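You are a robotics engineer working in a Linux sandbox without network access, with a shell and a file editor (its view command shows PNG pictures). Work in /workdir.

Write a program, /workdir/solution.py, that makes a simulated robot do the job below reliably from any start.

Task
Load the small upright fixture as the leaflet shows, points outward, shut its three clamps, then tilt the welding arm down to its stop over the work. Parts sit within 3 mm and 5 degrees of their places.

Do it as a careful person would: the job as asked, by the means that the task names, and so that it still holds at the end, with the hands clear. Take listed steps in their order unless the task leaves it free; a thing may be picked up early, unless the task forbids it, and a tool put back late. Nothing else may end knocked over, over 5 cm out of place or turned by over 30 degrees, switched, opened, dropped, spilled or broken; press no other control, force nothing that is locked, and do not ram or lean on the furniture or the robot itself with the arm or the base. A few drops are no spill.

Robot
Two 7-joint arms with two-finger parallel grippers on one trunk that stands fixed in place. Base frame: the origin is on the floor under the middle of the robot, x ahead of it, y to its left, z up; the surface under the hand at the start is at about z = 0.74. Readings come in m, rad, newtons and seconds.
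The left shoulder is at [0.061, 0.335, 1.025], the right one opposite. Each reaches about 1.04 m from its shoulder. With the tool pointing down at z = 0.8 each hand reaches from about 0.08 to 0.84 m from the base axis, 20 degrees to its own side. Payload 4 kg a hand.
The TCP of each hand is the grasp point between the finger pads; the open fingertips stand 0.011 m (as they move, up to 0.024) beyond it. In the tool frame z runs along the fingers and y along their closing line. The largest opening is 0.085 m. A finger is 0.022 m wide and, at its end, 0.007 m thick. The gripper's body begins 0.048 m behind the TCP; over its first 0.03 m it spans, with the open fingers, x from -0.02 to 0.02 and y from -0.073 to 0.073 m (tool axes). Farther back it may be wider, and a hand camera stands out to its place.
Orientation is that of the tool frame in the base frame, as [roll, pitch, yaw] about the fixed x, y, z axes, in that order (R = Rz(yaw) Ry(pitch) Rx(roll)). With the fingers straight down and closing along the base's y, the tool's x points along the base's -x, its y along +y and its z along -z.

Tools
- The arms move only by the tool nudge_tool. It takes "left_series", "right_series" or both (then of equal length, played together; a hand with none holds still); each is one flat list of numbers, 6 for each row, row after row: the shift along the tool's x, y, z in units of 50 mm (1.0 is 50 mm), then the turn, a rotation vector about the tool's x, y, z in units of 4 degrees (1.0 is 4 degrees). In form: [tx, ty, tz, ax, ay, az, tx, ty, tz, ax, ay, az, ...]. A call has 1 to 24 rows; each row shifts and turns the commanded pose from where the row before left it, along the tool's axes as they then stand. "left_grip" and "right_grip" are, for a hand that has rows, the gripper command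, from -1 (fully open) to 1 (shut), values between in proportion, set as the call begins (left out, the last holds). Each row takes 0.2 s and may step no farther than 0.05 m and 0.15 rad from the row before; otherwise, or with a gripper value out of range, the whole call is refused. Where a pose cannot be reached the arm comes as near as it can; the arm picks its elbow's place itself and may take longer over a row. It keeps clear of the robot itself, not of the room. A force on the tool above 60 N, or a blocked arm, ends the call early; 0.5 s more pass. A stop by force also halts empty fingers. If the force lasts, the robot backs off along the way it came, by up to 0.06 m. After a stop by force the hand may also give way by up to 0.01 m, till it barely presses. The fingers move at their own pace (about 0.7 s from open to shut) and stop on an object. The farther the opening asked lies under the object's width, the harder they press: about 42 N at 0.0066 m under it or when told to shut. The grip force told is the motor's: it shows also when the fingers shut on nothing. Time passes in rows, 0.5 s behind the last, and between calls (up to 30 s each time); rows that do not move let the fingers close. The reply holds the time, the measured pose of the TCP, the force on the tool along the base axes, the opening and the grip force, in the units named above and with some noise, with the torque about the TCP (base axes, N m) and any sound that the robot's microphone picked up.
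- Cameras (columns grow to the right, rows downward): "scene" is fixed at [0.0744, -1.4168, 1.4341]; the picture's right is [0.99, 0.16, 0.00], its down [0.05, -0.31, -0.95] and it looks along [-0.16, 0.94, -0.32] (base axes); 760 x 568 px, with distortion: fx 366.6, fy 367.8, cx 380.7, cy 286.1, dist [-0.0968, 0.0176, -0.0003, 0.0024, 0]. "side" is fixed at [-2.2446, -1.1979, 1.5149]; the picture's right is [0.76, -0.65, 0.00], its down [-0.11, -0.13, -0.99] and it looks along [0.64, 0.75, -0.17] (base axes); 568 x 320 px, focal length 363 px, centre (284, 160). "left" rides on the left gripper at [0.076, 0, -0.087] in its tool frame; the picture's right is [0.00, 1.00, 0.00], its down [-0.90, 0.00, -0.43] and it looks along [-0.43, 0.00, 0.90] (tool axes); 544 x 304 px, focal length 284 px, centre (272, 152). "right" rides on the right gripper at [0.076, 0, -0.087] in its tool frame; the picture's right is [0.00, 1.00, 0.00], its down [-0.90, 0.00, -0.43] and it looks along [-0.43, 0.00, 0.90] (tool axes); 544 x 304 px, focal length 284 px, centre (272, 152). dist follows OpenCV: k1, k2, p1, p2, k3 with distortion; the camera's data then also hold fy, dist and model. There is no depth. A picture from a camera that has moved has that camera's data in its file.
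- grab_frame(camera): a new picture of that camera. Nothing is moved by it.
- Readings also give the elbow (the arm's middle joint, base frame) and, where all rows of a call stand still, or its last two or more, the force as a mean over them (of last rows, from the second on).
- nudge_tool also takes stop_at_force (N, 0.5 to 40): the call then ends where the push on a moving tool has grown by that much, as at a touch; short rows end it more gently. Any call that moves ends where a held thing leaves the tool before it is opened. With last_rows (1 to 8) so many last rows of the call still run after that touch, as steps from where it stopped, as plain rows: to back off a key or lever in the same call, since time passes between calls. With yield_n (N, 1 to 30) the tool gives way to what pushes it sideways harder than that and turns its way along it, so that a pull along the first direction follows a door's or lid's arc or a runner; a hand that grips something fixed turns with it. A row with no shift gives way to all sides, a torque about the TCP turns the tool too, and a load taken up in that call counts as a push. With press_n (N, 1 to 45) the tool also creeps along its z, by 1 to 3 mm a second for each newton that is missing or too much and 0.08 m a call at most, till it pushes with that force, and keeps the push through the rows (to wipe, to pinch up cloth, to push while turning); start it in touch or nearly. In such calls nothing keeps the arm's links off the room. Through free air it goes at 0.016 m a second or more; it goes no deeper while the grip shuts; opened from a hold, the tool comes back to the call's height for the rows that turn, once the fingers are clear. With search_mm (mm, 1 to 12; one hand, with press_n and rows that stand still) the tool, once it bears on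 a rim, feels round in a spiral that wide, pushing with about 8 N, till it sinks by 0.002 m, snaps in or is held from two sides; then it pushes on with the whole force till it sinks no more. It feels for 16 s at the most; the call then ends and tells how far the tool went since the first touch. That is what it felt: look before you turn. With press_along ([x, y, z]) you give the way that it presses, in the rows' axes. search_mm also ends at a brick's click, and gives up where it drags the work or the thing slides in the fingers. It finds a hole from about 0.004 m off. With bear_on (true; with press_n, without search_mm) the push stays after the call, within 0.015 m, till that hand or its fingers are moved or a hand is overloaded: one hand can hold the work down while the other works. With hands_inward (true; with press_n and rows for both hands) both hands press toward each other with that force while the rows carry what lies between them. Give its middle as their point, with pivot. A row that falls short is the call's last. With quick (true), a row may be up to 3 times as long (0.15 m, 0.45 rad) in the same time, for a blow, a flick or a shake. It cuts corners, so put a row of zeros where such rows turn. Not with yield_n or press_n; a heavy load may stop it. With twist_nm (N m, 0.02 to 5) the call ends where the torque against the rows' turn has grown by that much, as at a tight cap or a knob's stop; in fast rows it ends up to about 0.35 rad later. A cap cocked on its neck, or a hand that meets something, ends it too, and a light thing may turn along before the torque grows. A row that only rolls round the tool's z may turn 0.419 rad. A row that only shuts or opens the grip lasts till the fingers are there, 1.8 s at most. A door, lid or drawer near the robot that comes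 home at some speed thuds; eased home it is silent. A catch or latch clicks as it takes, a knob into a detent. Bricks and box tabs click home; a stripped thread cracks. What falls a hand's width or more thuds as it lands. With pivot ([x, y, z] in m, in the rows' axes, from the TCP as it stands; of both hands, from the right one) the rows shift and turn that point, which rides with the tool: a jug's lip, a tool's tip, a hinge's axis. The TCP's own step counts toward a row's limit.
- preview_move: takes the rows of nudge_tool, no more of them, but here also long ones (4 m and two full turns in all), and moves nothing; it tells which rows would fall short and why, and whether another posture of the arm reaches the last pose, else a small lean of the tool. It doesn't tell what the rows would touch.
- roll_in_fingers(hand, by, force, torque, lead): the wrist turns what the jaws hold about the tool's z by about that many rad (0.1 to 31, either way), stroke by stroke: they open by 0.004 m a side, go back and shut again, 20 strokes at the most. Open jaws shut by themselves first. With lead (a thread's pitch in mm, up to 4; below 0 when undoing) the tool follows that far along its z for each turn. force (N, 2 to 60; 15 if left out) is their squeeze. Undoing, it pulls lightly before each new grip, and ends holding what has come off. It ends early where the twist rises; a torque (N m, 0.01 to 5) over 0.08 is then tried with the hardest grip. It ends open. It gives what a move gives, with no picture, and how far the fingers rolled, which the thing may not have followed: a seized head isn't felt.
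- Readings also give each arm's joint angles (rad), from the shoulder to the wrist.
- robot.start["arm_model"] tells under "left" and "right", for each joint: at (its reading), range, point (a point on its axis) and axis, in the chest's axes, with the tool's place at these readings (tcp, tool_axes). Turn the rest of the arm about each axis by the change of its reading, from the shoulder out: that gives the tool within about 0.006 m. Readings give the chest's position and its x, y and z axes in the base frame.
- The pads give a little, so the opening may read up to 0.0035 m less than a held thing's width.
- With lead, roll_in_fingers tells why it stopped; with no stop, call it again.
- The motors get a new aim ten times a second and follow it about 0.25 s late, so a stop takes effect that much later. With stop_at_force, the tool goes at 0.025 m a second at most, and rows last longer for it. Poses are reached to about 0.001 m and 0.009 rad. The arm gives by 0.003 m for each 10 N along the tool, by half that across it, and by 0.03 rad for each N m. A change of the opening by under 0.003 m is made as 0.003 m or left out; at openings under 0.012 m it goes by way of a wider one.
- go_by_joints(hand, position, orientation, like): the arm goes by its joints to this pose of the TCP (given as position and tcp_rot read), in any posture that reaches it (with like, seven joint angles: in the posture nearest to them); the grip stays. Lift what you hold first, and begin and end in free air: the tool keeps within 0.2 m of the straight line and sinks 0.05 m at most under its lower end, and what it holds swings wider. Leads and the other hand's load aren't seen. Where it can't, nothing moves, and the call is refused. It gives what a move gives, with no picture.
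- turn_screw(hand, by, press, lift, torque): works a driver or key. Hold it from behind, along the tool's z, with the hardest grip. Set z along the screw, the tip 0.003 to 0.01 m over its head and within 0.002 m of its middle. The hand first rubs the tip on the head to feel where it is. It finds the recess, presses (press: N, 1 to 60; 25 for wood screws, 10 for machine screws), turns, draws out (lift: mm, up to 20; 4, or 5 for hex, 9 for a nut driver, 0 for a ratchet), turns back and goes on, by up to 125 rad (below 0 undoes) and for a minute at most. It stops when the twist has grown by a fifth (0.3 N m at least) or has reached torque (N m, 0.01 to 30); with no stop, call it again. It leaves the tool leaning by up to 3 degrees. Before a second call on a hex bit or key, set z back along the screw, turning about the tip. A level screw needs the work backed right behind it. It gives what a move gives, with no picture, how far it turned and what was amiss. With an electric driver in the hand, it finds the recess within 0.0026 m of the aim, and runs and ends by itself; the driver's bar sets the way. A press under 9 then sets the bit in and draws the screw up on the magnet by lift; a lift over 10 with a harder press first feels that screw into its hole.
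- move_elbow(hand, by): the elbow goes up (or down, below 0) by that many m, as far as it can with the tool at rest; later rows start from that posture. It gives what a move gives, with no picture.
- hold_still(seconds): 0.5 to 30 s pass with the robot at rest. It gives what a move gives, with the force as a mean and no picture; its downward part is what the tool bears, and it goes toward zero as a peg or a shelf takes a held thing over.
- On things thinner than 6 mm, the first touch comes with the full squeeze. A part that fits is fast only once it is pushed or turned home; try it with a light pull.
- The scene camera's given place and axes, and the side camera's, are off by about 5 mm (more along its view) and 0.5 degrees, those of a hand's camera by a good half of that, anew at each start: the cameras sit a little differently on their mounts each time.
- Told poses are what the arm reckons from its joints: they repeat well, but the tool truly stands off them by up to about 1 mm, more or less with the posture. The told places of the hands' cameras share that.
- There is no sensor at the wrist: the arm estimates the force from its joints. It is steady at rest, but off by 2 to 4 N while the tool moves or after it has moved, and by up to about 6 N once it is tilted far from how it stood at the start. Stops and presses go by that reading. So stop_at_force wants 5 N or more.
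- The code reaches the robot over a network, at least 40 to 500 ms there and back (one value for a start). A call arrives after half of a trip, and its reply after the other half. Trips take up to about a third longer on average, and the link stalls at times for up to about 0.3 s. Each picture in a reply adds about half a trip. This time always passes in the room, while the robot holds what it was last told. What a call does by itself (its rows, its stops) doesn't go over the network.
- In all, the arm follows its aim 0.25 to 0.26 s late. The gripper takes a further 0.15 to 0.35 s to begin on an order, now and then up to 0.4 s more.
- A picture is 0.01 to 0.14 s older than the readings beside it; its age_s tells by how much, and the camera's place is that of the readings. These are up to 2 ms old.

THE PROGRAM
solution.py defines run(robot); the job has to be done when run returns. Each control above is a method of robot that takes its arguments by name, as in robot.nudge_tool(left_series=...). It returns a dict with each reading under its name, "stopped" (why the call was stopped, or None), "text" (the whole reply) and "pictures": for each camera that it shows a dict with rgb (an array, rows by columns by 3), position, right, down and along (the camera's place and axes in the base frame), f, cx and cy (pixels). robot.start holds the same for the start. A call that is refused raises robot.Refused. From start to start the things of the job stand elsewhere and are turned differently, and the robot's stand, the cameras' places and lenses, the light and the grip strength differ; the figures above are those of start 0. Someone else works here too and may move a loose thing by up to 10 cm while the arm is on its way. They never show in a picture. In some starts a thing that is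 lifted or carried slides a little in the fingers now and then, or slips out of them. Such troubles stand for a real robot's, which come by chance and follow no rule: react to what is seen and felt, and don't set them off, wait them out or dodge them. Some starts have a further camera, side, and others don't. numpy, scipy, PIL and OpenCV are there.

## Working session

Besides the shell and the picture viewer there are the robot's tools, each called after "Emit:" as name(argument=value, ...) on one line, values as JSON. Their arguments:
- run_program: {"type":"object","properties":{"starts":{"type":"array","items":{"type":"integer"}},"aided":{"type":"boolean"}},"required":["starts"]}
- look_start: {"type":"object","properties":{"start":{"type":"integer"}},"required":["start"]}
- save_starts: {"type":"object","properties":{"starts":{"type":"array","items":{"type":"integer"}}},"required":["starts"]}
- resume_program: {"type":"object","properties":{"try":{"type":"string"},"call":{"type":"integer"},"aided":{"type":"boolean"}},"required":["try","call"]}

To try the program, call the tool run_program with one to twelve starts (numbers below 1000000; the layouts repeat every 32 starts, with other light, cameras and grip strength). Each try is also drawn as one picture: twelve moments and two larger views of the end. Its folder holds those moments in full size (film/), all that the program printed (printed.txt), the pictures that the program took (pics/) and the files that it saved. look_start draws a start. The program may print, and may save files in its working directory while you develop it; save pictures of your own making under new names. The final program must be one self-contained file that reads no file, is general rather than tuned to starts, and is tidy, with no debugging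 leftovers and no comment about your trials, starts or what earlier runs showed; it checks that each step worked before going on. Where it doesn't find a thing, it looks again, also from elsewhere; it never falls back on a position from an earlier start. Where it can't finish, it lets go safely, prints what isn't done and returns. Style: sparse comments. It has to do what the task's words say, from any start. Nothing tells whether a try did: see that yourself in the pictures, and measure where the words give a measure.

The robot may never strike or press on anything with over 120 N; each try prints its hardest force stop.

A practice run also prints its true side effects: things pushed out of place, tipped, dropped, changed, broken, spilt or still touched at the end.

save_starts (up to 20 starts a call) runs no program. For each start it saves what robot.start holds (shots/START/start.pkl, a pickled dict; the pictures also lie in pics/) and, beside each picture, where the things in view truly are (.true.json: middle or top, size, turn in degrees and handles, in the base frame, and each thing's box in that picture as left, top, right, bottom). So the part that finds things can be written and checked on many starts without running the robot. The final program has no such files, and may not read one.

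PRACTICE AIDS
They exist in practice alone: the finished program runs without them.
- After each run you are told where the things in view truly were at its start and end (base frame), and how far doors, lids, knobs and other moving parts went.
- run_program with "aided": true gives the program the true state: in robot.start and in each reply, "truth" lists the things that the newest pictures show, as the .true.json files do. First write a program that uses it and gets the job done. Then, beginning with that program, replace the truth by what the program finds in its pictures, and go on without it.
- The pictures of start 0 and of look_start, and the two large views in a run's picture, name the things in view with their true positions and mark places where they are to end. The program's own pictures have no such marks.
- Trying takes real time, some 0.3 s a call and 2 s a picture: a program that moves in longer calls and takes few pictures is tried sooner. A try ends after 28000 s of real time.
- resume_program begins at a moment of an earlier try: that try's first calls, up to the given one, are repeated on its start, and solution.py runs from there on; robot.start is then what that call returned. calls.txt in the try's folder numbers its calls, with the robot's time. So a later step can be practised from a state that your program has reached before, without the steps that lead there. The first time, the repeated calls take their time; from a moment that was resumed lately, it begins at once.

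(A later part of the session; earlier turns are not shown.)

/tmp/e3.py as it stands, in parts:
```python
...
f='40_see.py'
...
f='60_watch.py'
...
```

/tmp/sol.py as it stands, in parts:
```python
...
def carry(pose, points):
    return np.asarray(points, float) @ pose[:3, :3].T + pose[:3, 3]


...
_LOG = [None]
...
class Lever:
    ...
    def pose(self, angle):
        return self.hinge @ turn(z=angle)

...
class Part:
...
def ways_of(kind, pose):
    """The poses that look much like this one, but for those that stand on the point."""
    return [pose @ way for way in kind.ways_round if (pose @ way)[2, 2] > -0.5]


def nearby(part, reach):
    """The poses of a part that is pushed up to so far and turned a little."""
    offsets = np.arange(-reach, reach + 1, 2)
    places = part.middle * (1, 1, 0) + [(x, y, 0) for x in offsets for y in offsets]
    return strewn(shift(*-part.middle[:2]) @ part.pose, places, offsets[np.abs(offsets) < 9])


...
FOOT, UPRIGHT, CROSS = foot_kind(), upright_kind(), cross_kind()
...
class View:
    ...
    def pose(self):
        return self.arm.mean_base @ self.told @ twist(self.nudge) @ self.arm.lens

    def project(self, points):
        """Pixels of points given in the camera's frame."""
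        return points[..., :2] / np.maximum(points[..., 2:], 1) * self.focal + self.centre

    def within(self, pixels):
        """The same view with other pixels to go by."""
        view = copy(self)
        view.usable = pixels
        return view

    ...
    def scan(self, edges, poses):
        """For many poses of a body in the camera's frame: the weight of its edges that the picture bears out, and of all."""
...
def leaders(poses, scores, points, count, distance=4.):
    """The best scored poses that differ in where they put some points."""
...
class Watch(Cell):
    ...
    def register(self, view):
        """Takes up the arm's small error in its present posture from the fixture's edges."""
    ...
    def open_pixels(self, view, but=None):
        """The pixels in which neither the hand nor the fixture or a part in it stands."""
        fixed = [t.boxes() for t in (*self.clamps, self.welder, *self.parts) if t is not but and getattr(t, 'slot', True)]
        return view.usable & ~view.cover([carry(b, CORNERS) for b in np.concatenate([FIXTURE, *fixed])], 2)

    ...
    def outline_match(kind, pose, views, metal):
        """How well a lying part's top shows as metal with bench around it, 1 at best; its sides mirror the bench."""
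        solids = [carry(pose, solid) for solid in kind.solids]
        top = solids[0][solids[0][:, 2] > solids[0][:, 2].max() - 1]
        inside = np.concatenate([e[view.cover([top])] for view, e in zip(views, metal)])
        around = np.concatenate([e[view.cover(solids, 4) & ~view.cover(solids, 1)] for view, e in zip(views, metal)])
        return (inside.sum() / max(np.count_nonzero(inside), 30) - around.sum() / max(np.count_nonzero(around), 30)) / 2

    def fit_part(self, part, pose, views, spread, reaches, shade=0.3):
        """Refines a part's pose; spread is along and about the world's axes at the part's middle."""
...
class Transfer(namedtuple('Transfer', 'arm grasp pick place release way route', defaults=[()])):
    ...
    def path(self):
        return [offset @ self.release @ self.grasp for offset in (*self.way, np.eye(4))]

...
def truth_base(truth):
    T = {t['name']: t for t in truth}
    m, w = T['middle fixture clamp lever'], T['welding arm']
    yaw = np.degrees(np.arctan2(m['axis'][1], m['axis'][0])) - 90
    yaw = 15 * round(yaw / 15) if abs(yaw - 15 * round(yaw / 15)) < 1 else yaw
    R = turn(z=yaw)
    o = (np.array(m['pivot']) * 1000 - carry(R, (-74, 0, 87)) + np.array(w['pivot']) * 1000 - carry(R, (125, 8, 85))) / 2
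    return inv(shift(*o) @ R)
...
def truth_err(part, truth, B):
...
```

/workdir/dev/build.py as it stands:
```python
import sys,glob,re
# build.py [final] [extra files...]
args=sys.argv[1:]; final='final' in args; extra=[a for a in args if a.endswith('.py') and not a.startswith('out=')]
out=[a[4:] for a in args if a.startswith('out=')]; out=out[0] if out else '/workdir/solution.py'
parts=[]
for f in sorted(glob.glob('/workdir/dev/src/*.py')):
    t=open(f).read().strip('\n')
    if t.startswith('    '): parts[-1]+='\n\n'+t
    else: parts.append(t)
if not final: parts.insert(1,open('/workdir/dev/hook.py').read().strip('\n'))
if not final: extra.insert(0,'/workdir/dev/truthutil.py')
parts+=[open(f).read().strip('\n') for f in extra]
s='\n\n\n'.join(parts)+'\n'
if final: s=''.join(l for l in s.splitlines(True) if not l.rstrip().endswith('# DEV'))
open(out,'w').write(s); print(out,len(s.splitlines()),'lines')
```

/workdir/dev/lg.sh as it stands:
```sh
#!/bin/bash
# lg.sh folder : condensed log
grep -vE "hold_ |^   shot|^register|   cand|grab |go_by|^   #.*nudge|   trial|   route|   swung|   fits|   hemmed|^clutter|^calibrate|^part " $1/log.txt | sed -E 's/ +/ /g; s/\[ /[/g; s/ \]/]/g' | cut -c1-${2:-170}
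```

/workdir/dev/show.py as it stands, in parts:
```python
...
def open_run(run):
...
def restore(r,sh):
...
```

View /tmp/a32.png

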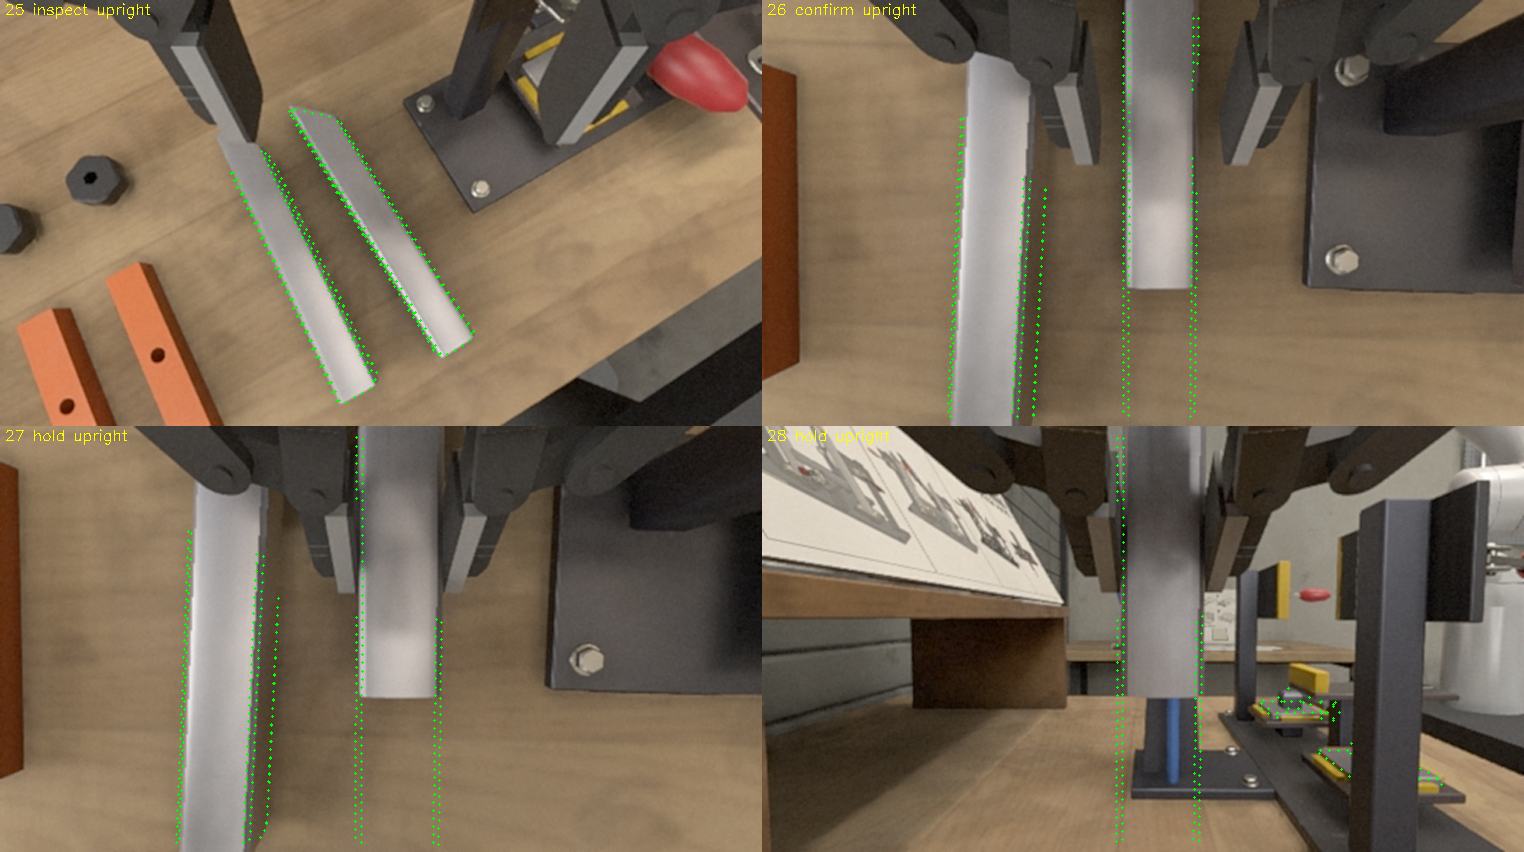

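View /tmp/a18.png

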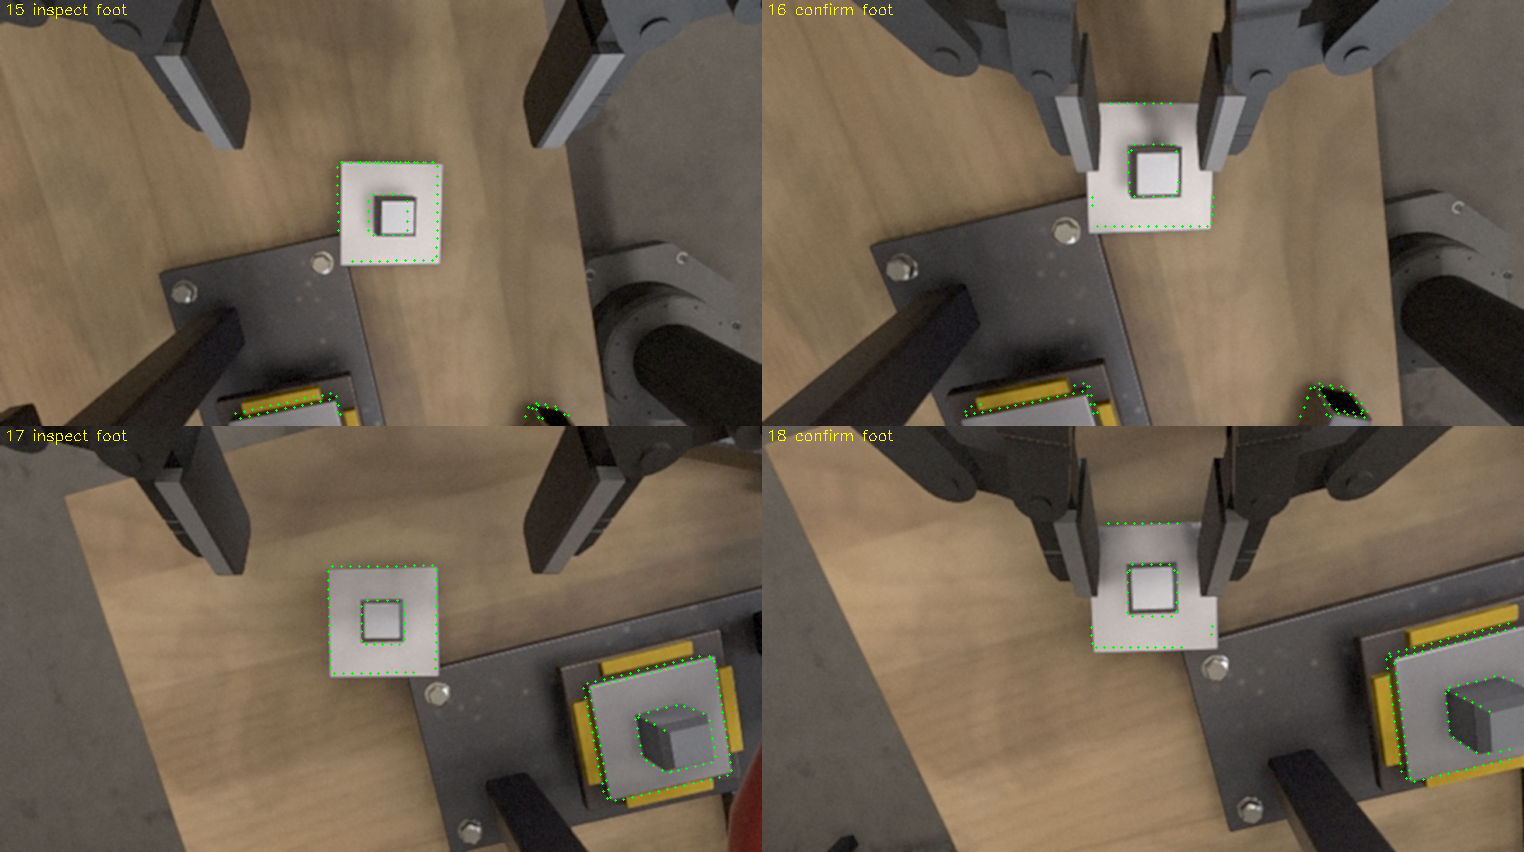

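```bash
cd /workdir && export OMP_NUM_THREADS=1 OPENBLAS_NUM_THREADS=1 && timeout 200 python dev/show.py runs/016_start4 2 1.4 22 23 26 28 && cp /tmp/a.png /tmp/a4.png; bash dev/lg.sh runs/016_start4 190 | grep -v searched | sed -n '/slot left foot/,/slot right upright/p' | cut -c1-170; echo; bash dev/lg.sh runs/016_start18 190 | grep -v searched | sed -n '/slot left upright/,/slot cross/p' | cut -c1-170
```

```text
slot left foot [-0.08 0.52 -0.69] 0.5524622678320379
 chain 48 [('left', array([-20., 228., 0.]), 6.5), ('left', array([-0., -76., 35.]), 6.2)]
PICK right upright left None 0 [1. 225.3 28.4] [-0. 28. -0.1] [-20. 228. 0.] [-0. -0. -90.]
locate upright [0.02 0.18 180.81 127.24 126.85 -0.49] 0.59 88 [5, 6, 5, 0, 8, 2, -2, 6, 5, 5, 5] [65.7 225.4 12.4] [-90. 0.2 90.4] ERR [-3.2 0.7 0.3 -179.6 90.]
 chain 59 [('right', array([188., 276., 0.]), 7.1), ('left', array([-0., -76., 35.]), 7.3)]
PICK right upright right None 0 [-50.4 224.6 28.3] [0.2 28. -179.5] [188. 276. 0.] [-0. -0. -90.]
locate upright [1.5 0.02 176.96 -127.13 -126.9 0.61] 0.49 73 [-15, -6, -6, -7, -6, -11, -8, -11, -7, -5, -1] [-111.2 225.7 12.2] [-52.7 89.9 -52.8] ERR [3.7 1.4 0.3 -0.1 
SETBACK the upright is not where it was
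 chain 48 [('left', array([-20., 228., 0.]), 6.9), ('right', array([-0., -76., 35.]), 6.4)]
PICK right upright left None 0 [0.7 225.4 28.5] [0. 28. -0.] [-20. 228. 0.] [-0. -0. -90.]
locate upright [0.02 0.27 180.41 127.21 126.82 -0.56] 0.61 88 [6, 6, 7, 2, 3, 4, 8, 4, 9, 10, 4] [65. 225.6 12.5] [-90. 0.2 90.5] ERR [-3.9 0.8 0.5 -179.5 90.]
 chain 50 [('right', array([188., 276., 0.]), 6.9), ('left', array([-0., -76., 35.]), 7.3)]
PICK right upright right None 0 [-26.1 224.9 28.5] [0.2 28. -179.4] [188. 276. 0.] [-0. -0. -90.]
locate upright [1.61 0.02 175.96 -127.09 -126.84 0.71] 0.44 74 [-12, -6, -10, -4, -6, -7, -5, -10, -12, -7, -6] [-111. 225.7 12.4] [-66.7 89.9 -66.8] ERR [3.9 1.5 0.5 -0.
SETBACK the upright is not where it was
 chain 37 [('left', array([-20., 228., 0.]), 7.0), ('right', array([-0., -76., 35.]), 6.1)]
PICK right upright left None 0 [0.4 225.4 28.5] [0. 28. 0.1] [-20. 228. 0.] [-0. -0. -90.]
locate upright [0.05 0.08 0.89 0.38 -0.02 -0.15] 0.55 77 [2, 4, 3, -2, 4, 0, 3, 4, -1, 1, -1] [-114.8 225.4 12.4] [-77.2 89.8 -77.5] ERR [0.1 0.9 0.5 -0.3 90.]
locate upright [0.01 -0.06 1.96 -0.32 -0.01 -0.03] 0.94 26 [7, 7, 8, 11, 10, 5, 5, 9, 7, 5, 11] [-112.8 225.3 12.4] [-76.8 89.8 -76.8] ERR [2.1 1.3 0.5 0. 90.]
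hold [-0.41 0.32 0.63] [0.29 -0.68 -0.05] ERR [1.4 0.3 -2.3 -0.2 90.]
PUT right upright left None 0 [0.4 225.4 28.5] [0. 28. 0.1] [-20. 228. 0.] [-0. -0. -90.]
hold [-0.01 -0.12 0.03] [-0.14 0.1 0.] ERR [1.5 -1.2 1.4 -0. 1.]
lowered to 1.85
 chain 21 [('left', array([-0., -76., 35.]), 6.5)]
PICK right upright left right upright 0 [-20.1 221.5 161.6] [-0. -0. 90.] [-0.3 -75.9 34.8] [-0. -0. 180.]
locate upright [-2.61 -1.19 -0. -0.03 -0.1 1.58] 0.93 56 [23, 20, 24, 20, 24, 8, 8, 9, 2, 5, 19] [-21.3 230.1 -0.] [-0. -0.1 -88.4] ERR [0.7 0.2 -0.1 1.6 0.]
locate upright [0.03 0.63 -0.03 0.09 -0.06 -1.09] 0.92 61 [26, 26, 23, 11, 8, -4, 1, 8, 0, 0, -4] [-20.7 230.1 -0.] [0.1 -0.2 -89.5] ERR [1.2 0.3 -0.1 0.5 0.]
hold [0.49 -0.03 0.19] [-0.02 -0.06 0.] ERR [0.8 0.1 -0.3 -0.2 0.]
PUT right upright left right upright 0 [-20.1 221.5 161.6] [-0. -0. 90.] [-0.3 -75.9 34.8] [-0. -0. 180.]
SETBACK the upright slipped out
 astray [-85.4 193.9 0.] [0. -0. -172.9] 0.98 [50, 48, 48, 40, 39, 38, 38, 37, 35, 35, 33, 33]
locate upright [0.44 -0.47 0.78 0.03 -0.03 -0.31] 0.94 137 [59, 60, 55, 56, 49, 54, 60, 49, 39, 41, 54] [-85.9 194.4 0.8] [0.1 -0.1 -173.2] ERR [0.2 0.5 0.7 -1.2 0.]
 chain 10 [('right', array([-0., -76., 35.]), 5.6)]
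PICK right upright right right upright 0 [-91.6 193.8 162.4] [-0.1 0.1 6.8] [-0.3 -75.9 34.8] [-0. -0. 180.]
locate upright [0.71 0.11 -0.01 -0.05 0.03 2.56] 0.68 65 [10, 10, 3, 10, 7, 10, 11, 3, 12, 1, 0] [-86.6 194.2 0.8] [0. -0.1 -170.6] ERR [-0.5 0.2 0.7 1.4 0.]
locate upright [-1.24 0.15 -0.02 -0.03 0.03 -3.41] 0.71 63 [13, 13, 2, 7, -3, -7, -1, -10, -11, -12, -7] [-85.3 194.2 0.8] [-0. -0. -174.] ERR [0.7 0.2 0.7 -2. 0.]
hold [-1.03 0.07 0.57] [0. -0.58 -0.] ERR [0.8 -0.3 -0.8 -0.1 0.]
PUT right upright right right upright 0 [-91.6 193.8 162.4] [-0.1 0.1 6.8] [-0.3 -75.9 34.8] [-0. -0. 180.]
hold [0.06 -0. 0.08] [0.01 -0.25 -0.01] ERR [1.1 0.3 -0.1 0.9 0.]
hold [0.49 0.06 -0.14] [-0.09 -1.04 0.] ERR [-1. -0.6 -0.8 0.8 0.]
lowered to 1.1
locate upright [-0.99 -0.06 0.14 0.01 0.49 0.] 0.84 32 [11, 10, 9, 4, 8, 8, 7, 9, 4, 9, 6] [1.2 -75.7 34.9] [0. 0.5 -180.] ERR [0.4 0.3 -2.2 0. 0.]
slot right upright [0.41 -0.53 0.14] 0.48989577354796604

slot left upright [3.75 0.77 -0.] 4.203471452798875
 chain 40 [('right', array([-20., 260., 10.]), 5.2), ('right', array([-11., 0., 81.]), 7.4)]
PICK cross tube right None 0 [-124.5 -43.8 27.5] [0.1 8. -114.3] [-20. 260. 10.] [-0. -0. 150.]
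locate cross tube [-0.4 -0.8 -0.02 -0.02 0. -0.29] 0.87 37 [14, 14, 14, 13, 14, 11, 12, -3, -8, 13, 12] [-101.9 5.4 9.9] [-0. 0.1 155.4] ERR [0.1 0.4 -0.1 -0.6 0.]
locate cross tube [-1.11 -0.11 -0.01 0. -0. 0.22] 0.96 22 [10, 10, 10, 5, 5, 10, 9, 6, 6, 9, 10] [-100.8 5. 9.8] [-0. 0.1 155.6] ERR [1.2 0. -0.2 -0.4 0.]
hold [-2.08 0.02 12.47] [-1.15 0.01 -0.02] ERR [-0.1 1.2 -0. -0.3 1.]
lowered to -1.16
 chain 40 [('right', array([-20., 260., 10.]), 5.1), ('right', array([-11., 0., 81.]), 7.3)]
PICK cross tube right None 0 [-122.8 -43.5 27.5] [0.1 8. -114.4] [-20. 260. 10.] [-0. -0. 150.]
locate cross tube [-0.88 0.14 -0.02 -0.01 0.01 -0.62] 0.87 36 [13, 13, 13, 12, -3, -2, 11, 11, 13, 12, 12] [-100. 4.5 9.8] [-0. 0.1 155.] ERR [1. 0.5 -0.2 -0. 0.]
locate cross tube [-0.73 -0.48 -0.03 -0.01 -0. 0.24] 0.96 21 [10, 10, 9, 5, 5, 9, 9, 5, 5, 9, 6] [-99.1 4.6 9.8] [-0.1 0.1 155.2] ERR [1.9 0.6 -0.2 0.2 0.]
hold [-0.07 -0.12 0.63] [0.4 0.01 0.12] ERR [0. 1.1 -0.2 -0.5 0.]
PUT cross tube right None 0 [-122.8 -43.5 27.5] [0.1 8. -114.4] [-20. 260. 10.] [-0. -0. 150.]
SETBACK stopped in row 11 (right hand): the force on the tool changed by as much as was asked; the commanded pose now lies on the row's line, as far along as the tool got
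 chain 50 [('right', array([-20., 260., 10.]), 3.1), ('right', array([-11., 0., 81.]), 7.5)]
PUT cross tube right None 0 [-127.7 19.8 67.5] [-0.4 9.3 -122.3] [-20. 260. 10.] [-0. -0. 120.]
SETBACK stopped in row 2 (right hand): the force on the tool changed by as much as was asked; the commanded pose now lies on the row's line, as far along as the tool got
 chain 50 [('right', array([-20., 260., 10.]), 3.6), ('right', array([-11., 0., 81.]), 7.5)]
PUT cross tube right None 0 [-127.7 25.8 67.2] [-0.8 9.7 -125.5] [-20. 260. 10.] [-0. -0. 90.]
hold [-0.19 -0.01 -0.12] [0.02 0. 0.01] ERR [-0.3 0. -0.1 0.4 1.]
lowered to 0.49
 chain 40 [('right', array([-11., 0., 81.]), 7.7)]
PICK cross tube right cross tube 0 [-47.4 260.3 33.2] [-0. 8. 180.] [-10.6 0. 81.4] [-0. -22. 0.]
locate cross tube [-0.26 -0.16 0.02 0.02 -0. 0.] 0.99 36 [17, 17, 16, 16, 18, 16, 17, 17, 11, 9, 9] [-19.9 260.1 10.] [0. -0. 90.] ERR [0.1 -0.9 0. 0. 0.]
locate cross tube [-1.21 -0.36 -0.01 -0.01 -0.01 0.08] 0.87 26 [10, 9, 9, 9, 5, 3, 9, 5, 5, 9, 10] [-19.6 258.9 10.] [0. -0. 90.1] ERR [0.4 -2.1 0. 0.1 0.]
hold [-0.34 -0.07 -0.48] [0.28 -0. 0.16] ERR [-0.5 0.7 -0.7 0.2 0.]
PUT cross tube right cross tube 0 [-47.4 260.3 33.2] [-0. 8. 180.] [-10.6 0. 81.4] [-0. -22. 0.]
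hold [-0.18 0.03 0.22] [0.4 -0. -0.09] ERR [1.4 1.9 -1.4 0.1 22.]
hold [-0.06 0.03 -0.18] [0.01 -0.01 -0.05] ERR [0.8 1.4 -0.7 0.1 22.]
lowered to 1.0
locate cross tube [0.04 -3.93 0.22 -0.2 -0.18 3.12] 0.86 50 [7, -3, 15, 13, -4, 15, -1, 14, 15, 9, 18] [-9.2 -3.7 79.2] [-0.2 -0.2 3.1] ERR [0.8 -2.7 -0.8 -0.9 0.]
slot cross tube [-7.61 -3.69 0.22] 3.129774269605792
slot left upright [0.47 1.43 1.61] 1.8840313202297052
locate upright [-0.29 0.16 0.38 0.09 -0.19 1.] 0.88 124 [47, 47, 29, 25, 12, 26, 23, 24, 32, 4, 33] [-0.1 -76.2 35.3] [0.3 0.1 177.6] ERR [0.8 0.3 -0.8 -2.4 0.]
slot right upright [-0.2 -0.51 0.49] 2.409031708925589
lever left clamp 1.0 96.5 {'left f': -0.0, 'middle': 88.7, 'weldin': 0.0, 'right ': 98.0}
lever right clamp 1.0 97.6 {'right ': -0.0, 'middle': 88.7, 'weldin': 0.0, 'left f': -0.0}
lever middle clamp 1.0 100.3 {'middle': -0.0, 'right ': -0.0, 'weldin': 0.0, 'left f': -0.0}
locate upright [0.19 1.35 0.2 1.03 0.03 3.12] 0.78 121 [31, 31, 26, 29, 32, 34, 27, 22, 30, 23, 24] [-0.2 -76.6 35.] [1. -0. -176.9] ERR [0.7 0.1 -2.1 3.1 0.]
slot right upright [-0.27 0.29 0.19] 3.28208019666605
locate upright [-0.33 1.14 1.44 0.31 0.45 3.1] 0.87 135 [48, 47, 37, 40, 17, 48, 50, 45, 28, 29, 18] [-0.3 76.3 36.2] [0.3 0.4 3.1] ERR [0.4 0.9 0.1 3.1 0.]
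slot left upright [0.4 0.67 1.44] 3.151858958324844
locate cross tube [-0.43 -0.03 -0.89 -0.14 -0.5 0.09] 0.81 105 [32, 29, 32, 25, 28, 32, 31, 26, 26, 22, 20] [-2. -0. 78.1] [-0.1 -0.5 0.1] ERR [1. 1. -1.9 0.1 0.]
slot cross tube [-0.43 -0.03 -0.89] 0.5214347246143117
```

View /tmp/a4.png

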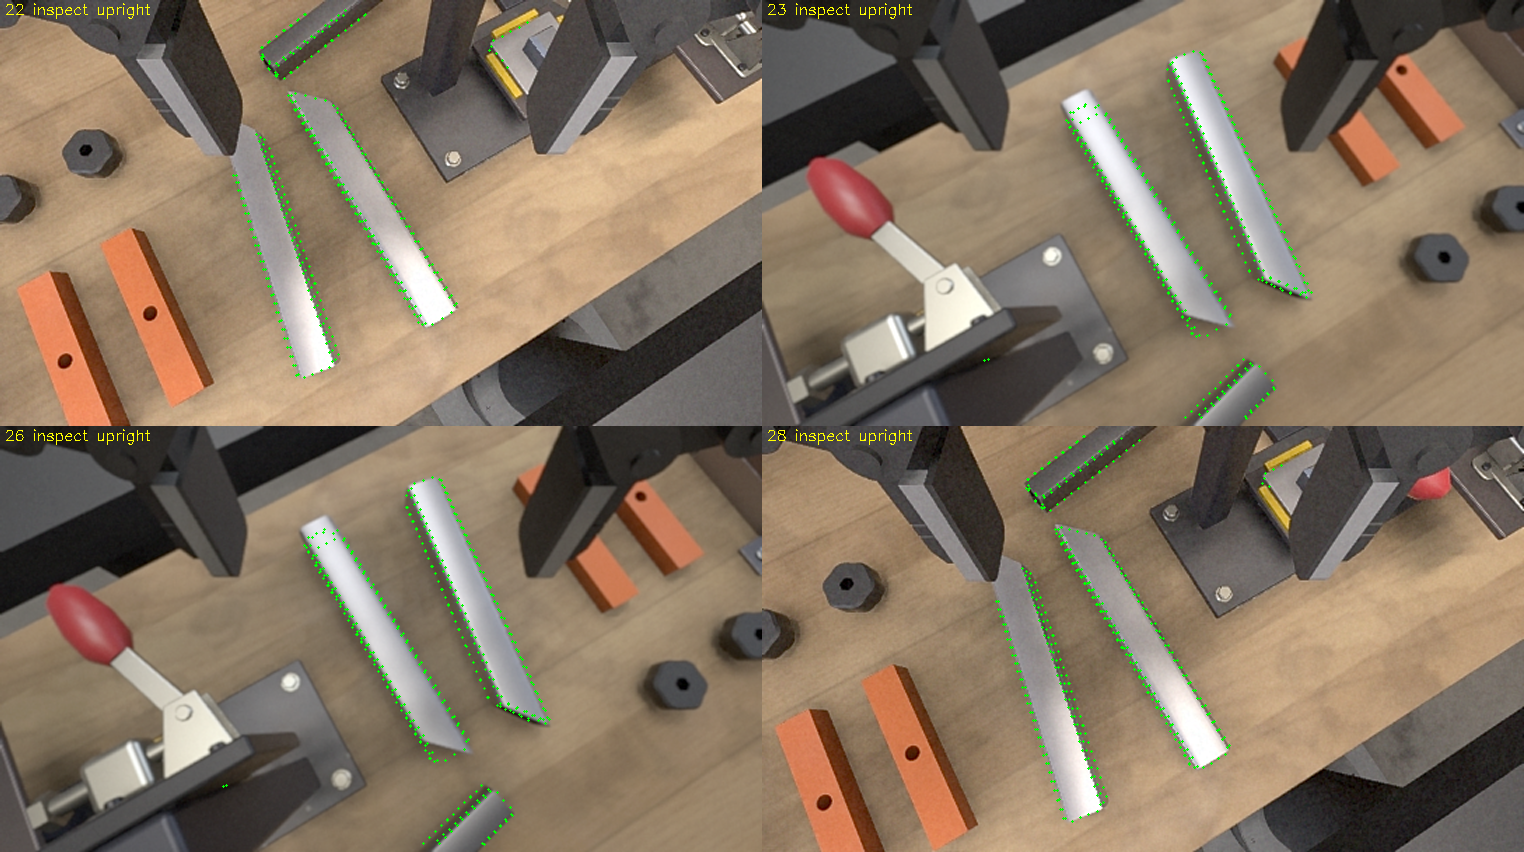

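```bash
cd /workdir && cat dev/truthutil.py dev/off.py && cat > dev/tways.py <<'E'
import sys; sys.path.insert(0,'/workdir/dev')
from show import *
sol._LOG[0]=open('/dev/null','w')
out=[]
for d in sys.argv[2:]:
    r,shots=open_run(d); tb=sol.truth_base(r.start['truth'])
    for k,sh in enumerate(shots):
        if sh['tag']!='inspect upright' or not sh['truth']: continue
        j,arm,v=restore(r,sh); j.register(v)
        ups=[p for p in j.parts if p.kind is UPRIGHT and not p.slot]
        part=min(ups,key=lambda p:norm(v.project(carry(inv(v.pose),p.middle))-v.centre))
        if abs(part.pose[2,2])>0.3: continue
        kind=part.kind; views=[v]; reach=12
        poses=np.concatenate([nearby(Part(kind,way),reach) for way in ways_of(kind,part.pose)])
        borne,whole=sum(view.within(j.open_pixels(view,part)).scan(kind.edges,inv(view.pose)@poses) for view in views)
        fits=[j.fit_part(part,pose,views,(3,3,.3,.3,.3,3),(4,2.5,1.5),.3) for pose in [part.pose,*leaders(poses,borne-whole/2,kind.points,10)]]
        fits+=[j.fit_part(part,pose,views,(3,3,.3,.3,.3,3),(4,2.5,1.5),.3) for pose in ways_of(kind,fits[0].pose)[1:]]
        metal=[j.metal(v)]
        rows=[(f.evidence,f.support,j.outline_match(kind,f.pose,views,metal),f.pose,sol.truth_err(Part(kind,f.pose),sh['truth'],tb)) for f in fits]
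        out.append((d,k,part.pose,rows))
pickle.dump(out,open(sys.argv[1],'wb'))
E
export OMP_NUM_THREADS=1 OPENBLAS_NUM_THREADS=1; python dev/build.py out=/tmp/sol.py; export NOBUILD=1
(timeout 500 python dev/tways.py /tmp/w1.pkl runs/016_* &  timeout 500 python dev/tways.py /tmp/w2.pkl runs/015_* runs/014_start{0,1,2,3,5,10,11}; wait)
```

```text
def truth_base(truth):
    T = {t['name']: t for t in truth}
    m, w = T['middle fixture clamp lever'], T['welding arm']
    yaw = np.degrees(np.arctan2(m['axis'][1], m['axis'][0])) - 90
    yaw = 15 * round(yaw / 15) if abs(yaw - 15 * round(yaw / 15)) < 1 else yaw
    R = turn(z=yaw)
    o = (np.array(m['pivot']) * 1000 - carry(R, (-74, 0, 87)) + np.array(w['pivot']) * 1000 - carry(R, (125, 8, 85))) / 2
    return inv(shift(*o) @ R)
def lever_now(cell):
    return {t['name'][:6]: t['now'] for t in cell.arms[0].readings.get('truth', []) if 'now' in t and 'plunger' not in t['name']}
KINDS = {'spigot foot': FOOT, 'pointed upright': UPRIGHT, 'short cross tube': CROSS}
def truth_err(part, truth, B):
    c = [(norm(carry(B, np.array(t['centre']) * 1000) - part.middle), t) for t in truth if KINDS.get(t['name']) is part.kind]
    if not c: return None
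    t = min(c, key=lambda i: i[0])[1]
    d = part.middle - carry(B, np.array(t['centre']) * 1000)
    P = inv(B) @ part.pose
    if part.kind is UPRIGHT and t['tilt'] > 45: a = (np.degrees(np.arctan2(P[1, 2], P[0, 2])) - t['yaw'] - 90 + 180) % 360 - 180
    elif part.kind is CROSS: a = (np.degrees(np.arctan2(P[1, 1], P[0, 1])) - t['yaw'] + 90) % 180 - 90
    else: a = (np.degrees(np.arctan2(P[1, 0], P[0, 0])) - t['yaw'] + 45) % 90 - 45
    return np.r_[d, a, t['tilt']]
import sys,subprocess,pickle,json,time,glob
import os
if not os.environ.get('NOBUILD'): subprocess.run([sys.executable,'/workdir/dev/build.py','out=/tmp/sol.py'],stdout=subprocess.DEVNULL)
sys.path.insert(0,'/tmp')
from sol import *
import sol
sol._LOG[0]=sys.stdout
class R:
    class Refused(Exception): pass
def load_start(s):
    r=R(); r.start=pickle.load(open(f'/workdir/shots/{s}/start.pkl','rb'))
    T={}
    for c in ('scene','right','left','side'):
        try:
            for t in json.load(open(f'/workdir/shots/{s}/pics/000_{c}.true.json'))['things']: T[t['name']+str(t['centre'])]=t
        except FileNotFoundError: pass
    r.truth=list(T.values()); return r
def draw(view,items,sc=2,g=0.7,rgb=None):
    im=cv2.resize((255*(rgb[...,::-1]/255.)**g).astype(np.uint8),None,fx=sc,fy=sc,interpolation=cv2.INTER_CUBIC)
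    for edges,pose,bl,col,*oh in items:
        P,_,_=view.edge_samples(edges,inv(view.pose)@pose,inv(pose)@bl)
        for u,v in (view.project(carry(inv(view.pose)@pose,P))+.5)*sc-.5: cv2.circle(im,(int(round(u)),int(round(v))),1,col,-1)
    return im[::-1,::-1].copy()
def mont(ims,cols,out='/tmp/a.png'):
    h=max(i.shape[0] for i in ims);w=max(i.shape[1] for i in ims); rows=(len(ims)+cols-1)//cols
    M=np.zeros((rows*h,cols*w,3),np.uint8)
    for k,i in enumerate(ims): M[k//cols*h:k//cols*h+i.shape[0],k%cols*w:k%cols*w+i.shape[1]]=i
    cv2.imwrite(out,M)
/tmp/sol.py 2295 lines
```

```bash
cd /workdir && cat > /tmp/e.py <<'E'
import pickle,numpy as np
D=pickle.load(open('/tmp/w1.pkl','rb'))+pickle.load(open('/tmp/w2.pkl','rb'))
print(len(D))
for K in (0,30,60,100,150,250,1000):
    m=[];errs=[]
    for d,k,p,rows in D:
        good=[r for r in rows if r[4] is not None and abs(r[4][3])<10 and np.linalg.norm(r[4][:3])<8]
        bad=[r for r in rows if r[4] is not None and abs(r[4][3])>170]
        if not good or not bad: continue
        f=lambda r:r[0]+K*r[2]
        g=max(good,key=f)
        m.append((round((f(g)-f(max(bad,key=f)))/(1+K/100),1),d[5:],k)); errs.append(np.linalg.norm(g[4][:2]))
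    m.sort(); print(K,len(m),m[:7],'median',np.median([x[0] for x in m]),'err',np.round(np.percentile(errs,[50,90,100]),1))
# roll agreement with the prior
for K in (0,60,100,250):
    n=0;ms=[]
    for d,k,p,rows in D:
        f=lambda r:r[0]+K*r[2]
        same=[r for r in rows if np.trace(r[3][:3,:3].T@p[:3,:3])>2.7]; oth=[r for r in rows if np.trace(r[3][:3,:3].T@p[:3,:3])<2.7 and r[3][:3,2]@p[:3,2]>0.9]
        if same and oth: ms.append((round((max(map(f,same))-max(map(f,oth)))/(1+K/100),1),d[5:],k))
    ms.sort(); print('roll',K,ms[:9])
o=sorted((round(max(r[2] for r in rows),2),round(max(r[1] for r in rows),2),d[5:],k) for d,k,p,rows in D); print(o[:12])
E
python /tmp/e.py
```

```text
74
0 70 [(np.float64(-3.1), '016_start4', 25), (np.float64(-3.0), '016_start4', 22), (np.float64(-1.0), '016_start21', 20), (np.float64(-0.5), '016_start4', 28), (np.float64(0.6), '015_start9', 21), (np.float64(1.5), '016_start32', 25), (np.float64(1.9), '015_start13', 22)] median 9.05 err [1.  2.9 4.7]
30 70 [(np.float64(-1.3), '016_start4', 22), (np.float64(-1.3), '016_start4', 25), (np.float64(0.3), '016_start21', 20), (np.float64(0.7), '016_start4', 28), (np.float64(1.2), '015_start9', 21), (np.float64(1.9), '015_start13', 22), (np.float64(2.0), '016_start32', 25)] median 8.25 err [1.1 3.1 4.7]
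60 70 [(np.float64(-0.3), '016_start4', 25), (np.float64(-0.2), '016_start4', 22), (np.float64(1.1), '016_start21', 20), (np.float64(1.4), '016_start4', 28), (np.float64(1.6), '015_start9', 21), (np.float64(1.9), '015_start13', 22), (np.float64(2.4), '015_start13', 32)] median 7.75 err [1.1 2.9 4.7]
100 70 [(np.float64(0.7), '016_start4', 22), (np.float64(0.7), '016_start4', 25), (np.float64(1.8), '016_start21', 20), (np.float64(1.9), '015_start13', 22), (np.float64(1.9), '015_start9', 21), (np.float64(2.0), '016_start4', 28), (np.float64(2.4), '016_start17', 23)] median 7.25 err [1.1 2.9 4.7]
150 70 [(np.float64(1.4), '016_start4', 25), (np.float64(1.5), '016_start4', 22), (np.float64(1.9), '015_start13', 22), (np.float64(2.2), '015_start9', 21), (np.float64(2.2), '016_start17', 29), (np.float64(2.4), '016_start21', 20), (np.float64(2.4), '016_start4', 26)] median 6.75 err [1.  2.6 4.2]
250 70 [(np.float64(1.8), '015_start13', 22), (np.float64(2.0), '016_start4', 26), (np.float64(2.3), '016_start4', 25), (np.float64(2.4), '016_start17', 29), (np.float64(2.4), '016_start4', 22), (np.float64(2.5), '015_start9', 21), (np.float64(2.5), '016_start4', 23)] median 6.0 err [1.1 2.6 4.2]
1000 70 [(np.float64(1.1), '016_start4', 26), (np.float64(1.5), '016_start4', 23), (np.float64(2.5), '015_start13', 22), (np.float64(2.5), '016_start17', 26), (np.float64(2.6), '015_start13', 32), (np.float64(2.6), '016_start17', 28), (np.float64(2.7), '014_start5', 43)] median 3.95 err [1.  1.9 4.2]
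roll 0 [(np.float64(-14.9), '016_start17', 26), (np.float64(-14.9), '016_start17', 42), (np.float64(-13.2), '016_start17', 30), (np.float64(-12.2), '016_start17', 28), (np.float64(-8.5), '016_start17', 24), (np.float64(-4.5), '016_start17', 29), (np.float64(-4.1), '016_start17', 23), (np.float64(-4.1), '016_start17', 25), (np.float64(-3.4), '016_start17', 27)]
roll 60 [(np.float64(-14.7), '016_start17', 26), (np.float64(-14.2), '016_start17', 30), (np.float64(-13.3), '016_start17', 28), (np.float64(-8.8), '016_start17', 42), (np.float64(-6.8), '016_start17', 24), (np.float64(-1.6), '016_start17', 29), (np.float64(-1.3), '016_start17', 25), (np.float64(-1.2), '016_start17', 23), (np.float64(-0.8), '016_start17', 27)]
roll 100 [(np.float64(-14.6), '016_start17', 26), (np.float64(-14.6), '016_start17', 30), (np.float64(-13.7), '016_start17', 28), (np.float64(-6.8), '016_start17', 42), (np.float64(-6.2), '016_start17', 24), (np.float64(-0.6), '016_start17', 29), (np.float64(-0.4), '016_start4', 26), (np.float64(-0.3), '016_start17', 25), (np.float64(-0.2), '016_start17', 23)]
roll 250 [(np.float64(-15.2), '016_start17', 30), (np.float64(-14.5), '016_start17', 26), (np.float64(-14.4), '016_start17', 28), (np.float64(-5.2), '016_start17', 24), (np.float64(-3.4), '016_start17', 42), (np.float64(-0.0), '016_start4', 26), (np.float64(0.4), '016_start4', 23), (np.float64(0.5), '015_start9', 21), (np.float64(0.8), '015_start13', 22)]
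[(np.float64(0.96), np.float64(0.44), '016_start4', 26), (np.float64(0.96), np.float64(0.49), '016_start4', 23), (np.float64(0.97), np.float64(0.63), '015_start13', 22), (np.float64(0.98), np.float64(0.78), '015_start13', 32), (np.float64(0.98), np.float64(0.82), '015_start14', 20), (np.float64(0.98), np.float64(0.85), '014_start0', 40), (np.float64(0.98), np.float64(0.92), '015_start1', 25), (np.float64(0.98), np.float64(0.94), '015_start7', 26), (np.float64(0.98), np.float64(0.97), '014_start3', 16), (np.float64(0.99), np.float64(0.58), '015_start9', 21), (np.float64(0.99), np.float64(0.64), '015_start1', 35), (np.float64(0.99), np.float64(0.64), '016_start4', 45)]
```

```bash
cd /workdir && export OMP_NUM_THREADS=1 OPENBLAS_NUM_THREADS=1 && timeout 200 python dev/show.py runs/016_start17 2 1.4 23 24 25p 26p ; bash dev/lg.sh runs/016_start17 190 | grep -v searched | sed -n '/SETBACK/,/slot right upright/p' | grep -v chain | cut -c1-185 | head -24
```

```text
SETBACK the upright is not where it was
PICK right upright left None 0 [-50.1 246.6 28.5] [0. 28. 4.7] [-68. 244. 0.] [-0. -0. -90.]
locate upright [0.03 -1.08 -0.68 -0.37 0.35 90.] 0.83 59 [16, 13, 16, 19, 15, 18, 13, 17, 19, 17, 10] [-166.4 236. 12.4] [90. -0. 95.1] ERR [-0.8 1.2 0.5 0.1 90.]
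PICK right upright left None 0 [-50.8 246.4 28.5] [0. 28. 5.2] [-68. 244. 0.] [-0. -0. 120.]
locate upright [-0.13 -0.06 -0. 0.21 -0.28 -90.01] 0.74 79 [10, 17, 9, 15, 19, 10, 5, 10, -19, 12, -16] [-166.4 235.9 12.4] [14. 89.9 18.8] ERR [-0.8 0.6 0.5 -0.2 90.]
PICK right upright left None 0 [-50.7 245.6 28.6] [0. 27.9 4.8] [-68. 244. 0.] [-0. -0. -90.]
locate upright [0.01 0.2 -0.21 -0.24 0.24 90.] 0.85 58 [15, 15, 16, 18, 16, 19, 16, 20, 9, 18, 16] [-166.6 236. 12.4] [89.9 -0. 95.1] ERR [-1.1 1.3 0.5 0.1 90.]
PICK right upright left None 0 [-51. 246.4 28.6] [-0. -27.9 -174.9] [-68. 244. 0.] [-0. -0. 120.]
locate upright [1.37 0.17 3.06 0.7 -0.49 -89.97] 0.93 55 [9, 18, 19, 23, 24, 11, 22, 17, 13, 7, 19] [-163.7 237.7 12.5] [136.1 89.9 140.5] ERR [2. 1.7 0.5 -0.6 90.]
PICK right upright left None 0 [-47.9 246.5 28.5] [0.1 28.1 4.4] [-68. 244. 0.] [-0. -0. -90.]
locate upright [0.02 -0.86 -2.71 -0.42 0.4 90.] 0.91 58 [20, 20, 20, 19, 21, 12, 20, 11, 9, 24, 20] [-166.3 236.6 12.5] [90. -0. 94.9] ERR [-0.7 1.5 0.5 -0.1 90.]
PICK right upright left None 0 [-50.6 246.5 28.5] [-0.1 -28. -175.1] [-68. 244. 0.] [-0. -0. 120.]
locate upright [0.64 0.25 1.7 0.62 -0.33 -89.96] 0.92 55 [11, 20, 21, 20, 21, 23, 20, 6, 12, 13, 19] [-164.7 237.4 12.8] [160.3 89.8 164.6] ERR [1. 1.3 0.4 -0.7 90.]
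PICK right upright left None 0 [-48.8 246.1 28.3] [0.1 28.2 4.3] [-68. 244. 0.] [-0. -0. -90.]
locate upright [0.01 -1.24 -2.03 -0.72 0.73 89.99] 0.85 59 [16, 14, 20, 11, 12, 13, 19, 20, 10, 15, 15] [-166.6 236. 12.8] [90.2 -0.1 95.2] ERR [-1.1 1.4 0.4 0.2 90.]
PICK right upright left None 0 [-50.9 246.6 28.3] [-0.1 -28.2 -174.7] [-68. 244. 0.] [-0. -0. 120.]
locate upright [1.36 0.21 2.38 0.76 -0.54 -89.96] 0.95 55 [12, 23, 24, 25, 11, 22, 23, 22, 25, 7, 22] [-164.4 237.6 13.] [162.9 89.6 167.3] ERR [1.3 1.6 0.4 -0.6 90.]
PICK right upright left None 0 [-48.5 246.5 28.2] [0.1 28.4 4.5] [-68. 244. 0.] [-0. -0. -90.]
locate upright [0.11 -1.5 -2.1 -0.47 -0.06 -0.12] 0.77 81 [20, 21, 17, 21, 15, 17, 15, 15, 15, 9, 15] [-166.3 235.9 12.9] [179.6 89.7 -175.6] ERR [-0.8 0.7 0.4 -0.1 90.]
locate upright [0.02 0.53 -0. 0.15 0. -0.02] 0.93 24 [11, 10, 11, 11, 11, 11, 10, 10, 11, 10, 9] [-166.4 236.5 12.8] [-176.8 89.7 -172.1] ERR [-0.8 1. 0.3 -0.3 90.]
hold [-0.4 0.16 0.69] [0.14 -0.69 -0.03] ERR [0.4 0.7 -1.4 -0.5 90.]
PUT right upright left None 0 [-48.5 246.5 28.2] [0.1 28.4 4.5] [-68. 244. 0.] [-0. -0. -90.]
hold [-0.03 -0.05 0.06] [-0.02 0.28 -0.] ERR [0.2 -1.3 -1.3 -0.2 1.]
lowered to -0.84
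```

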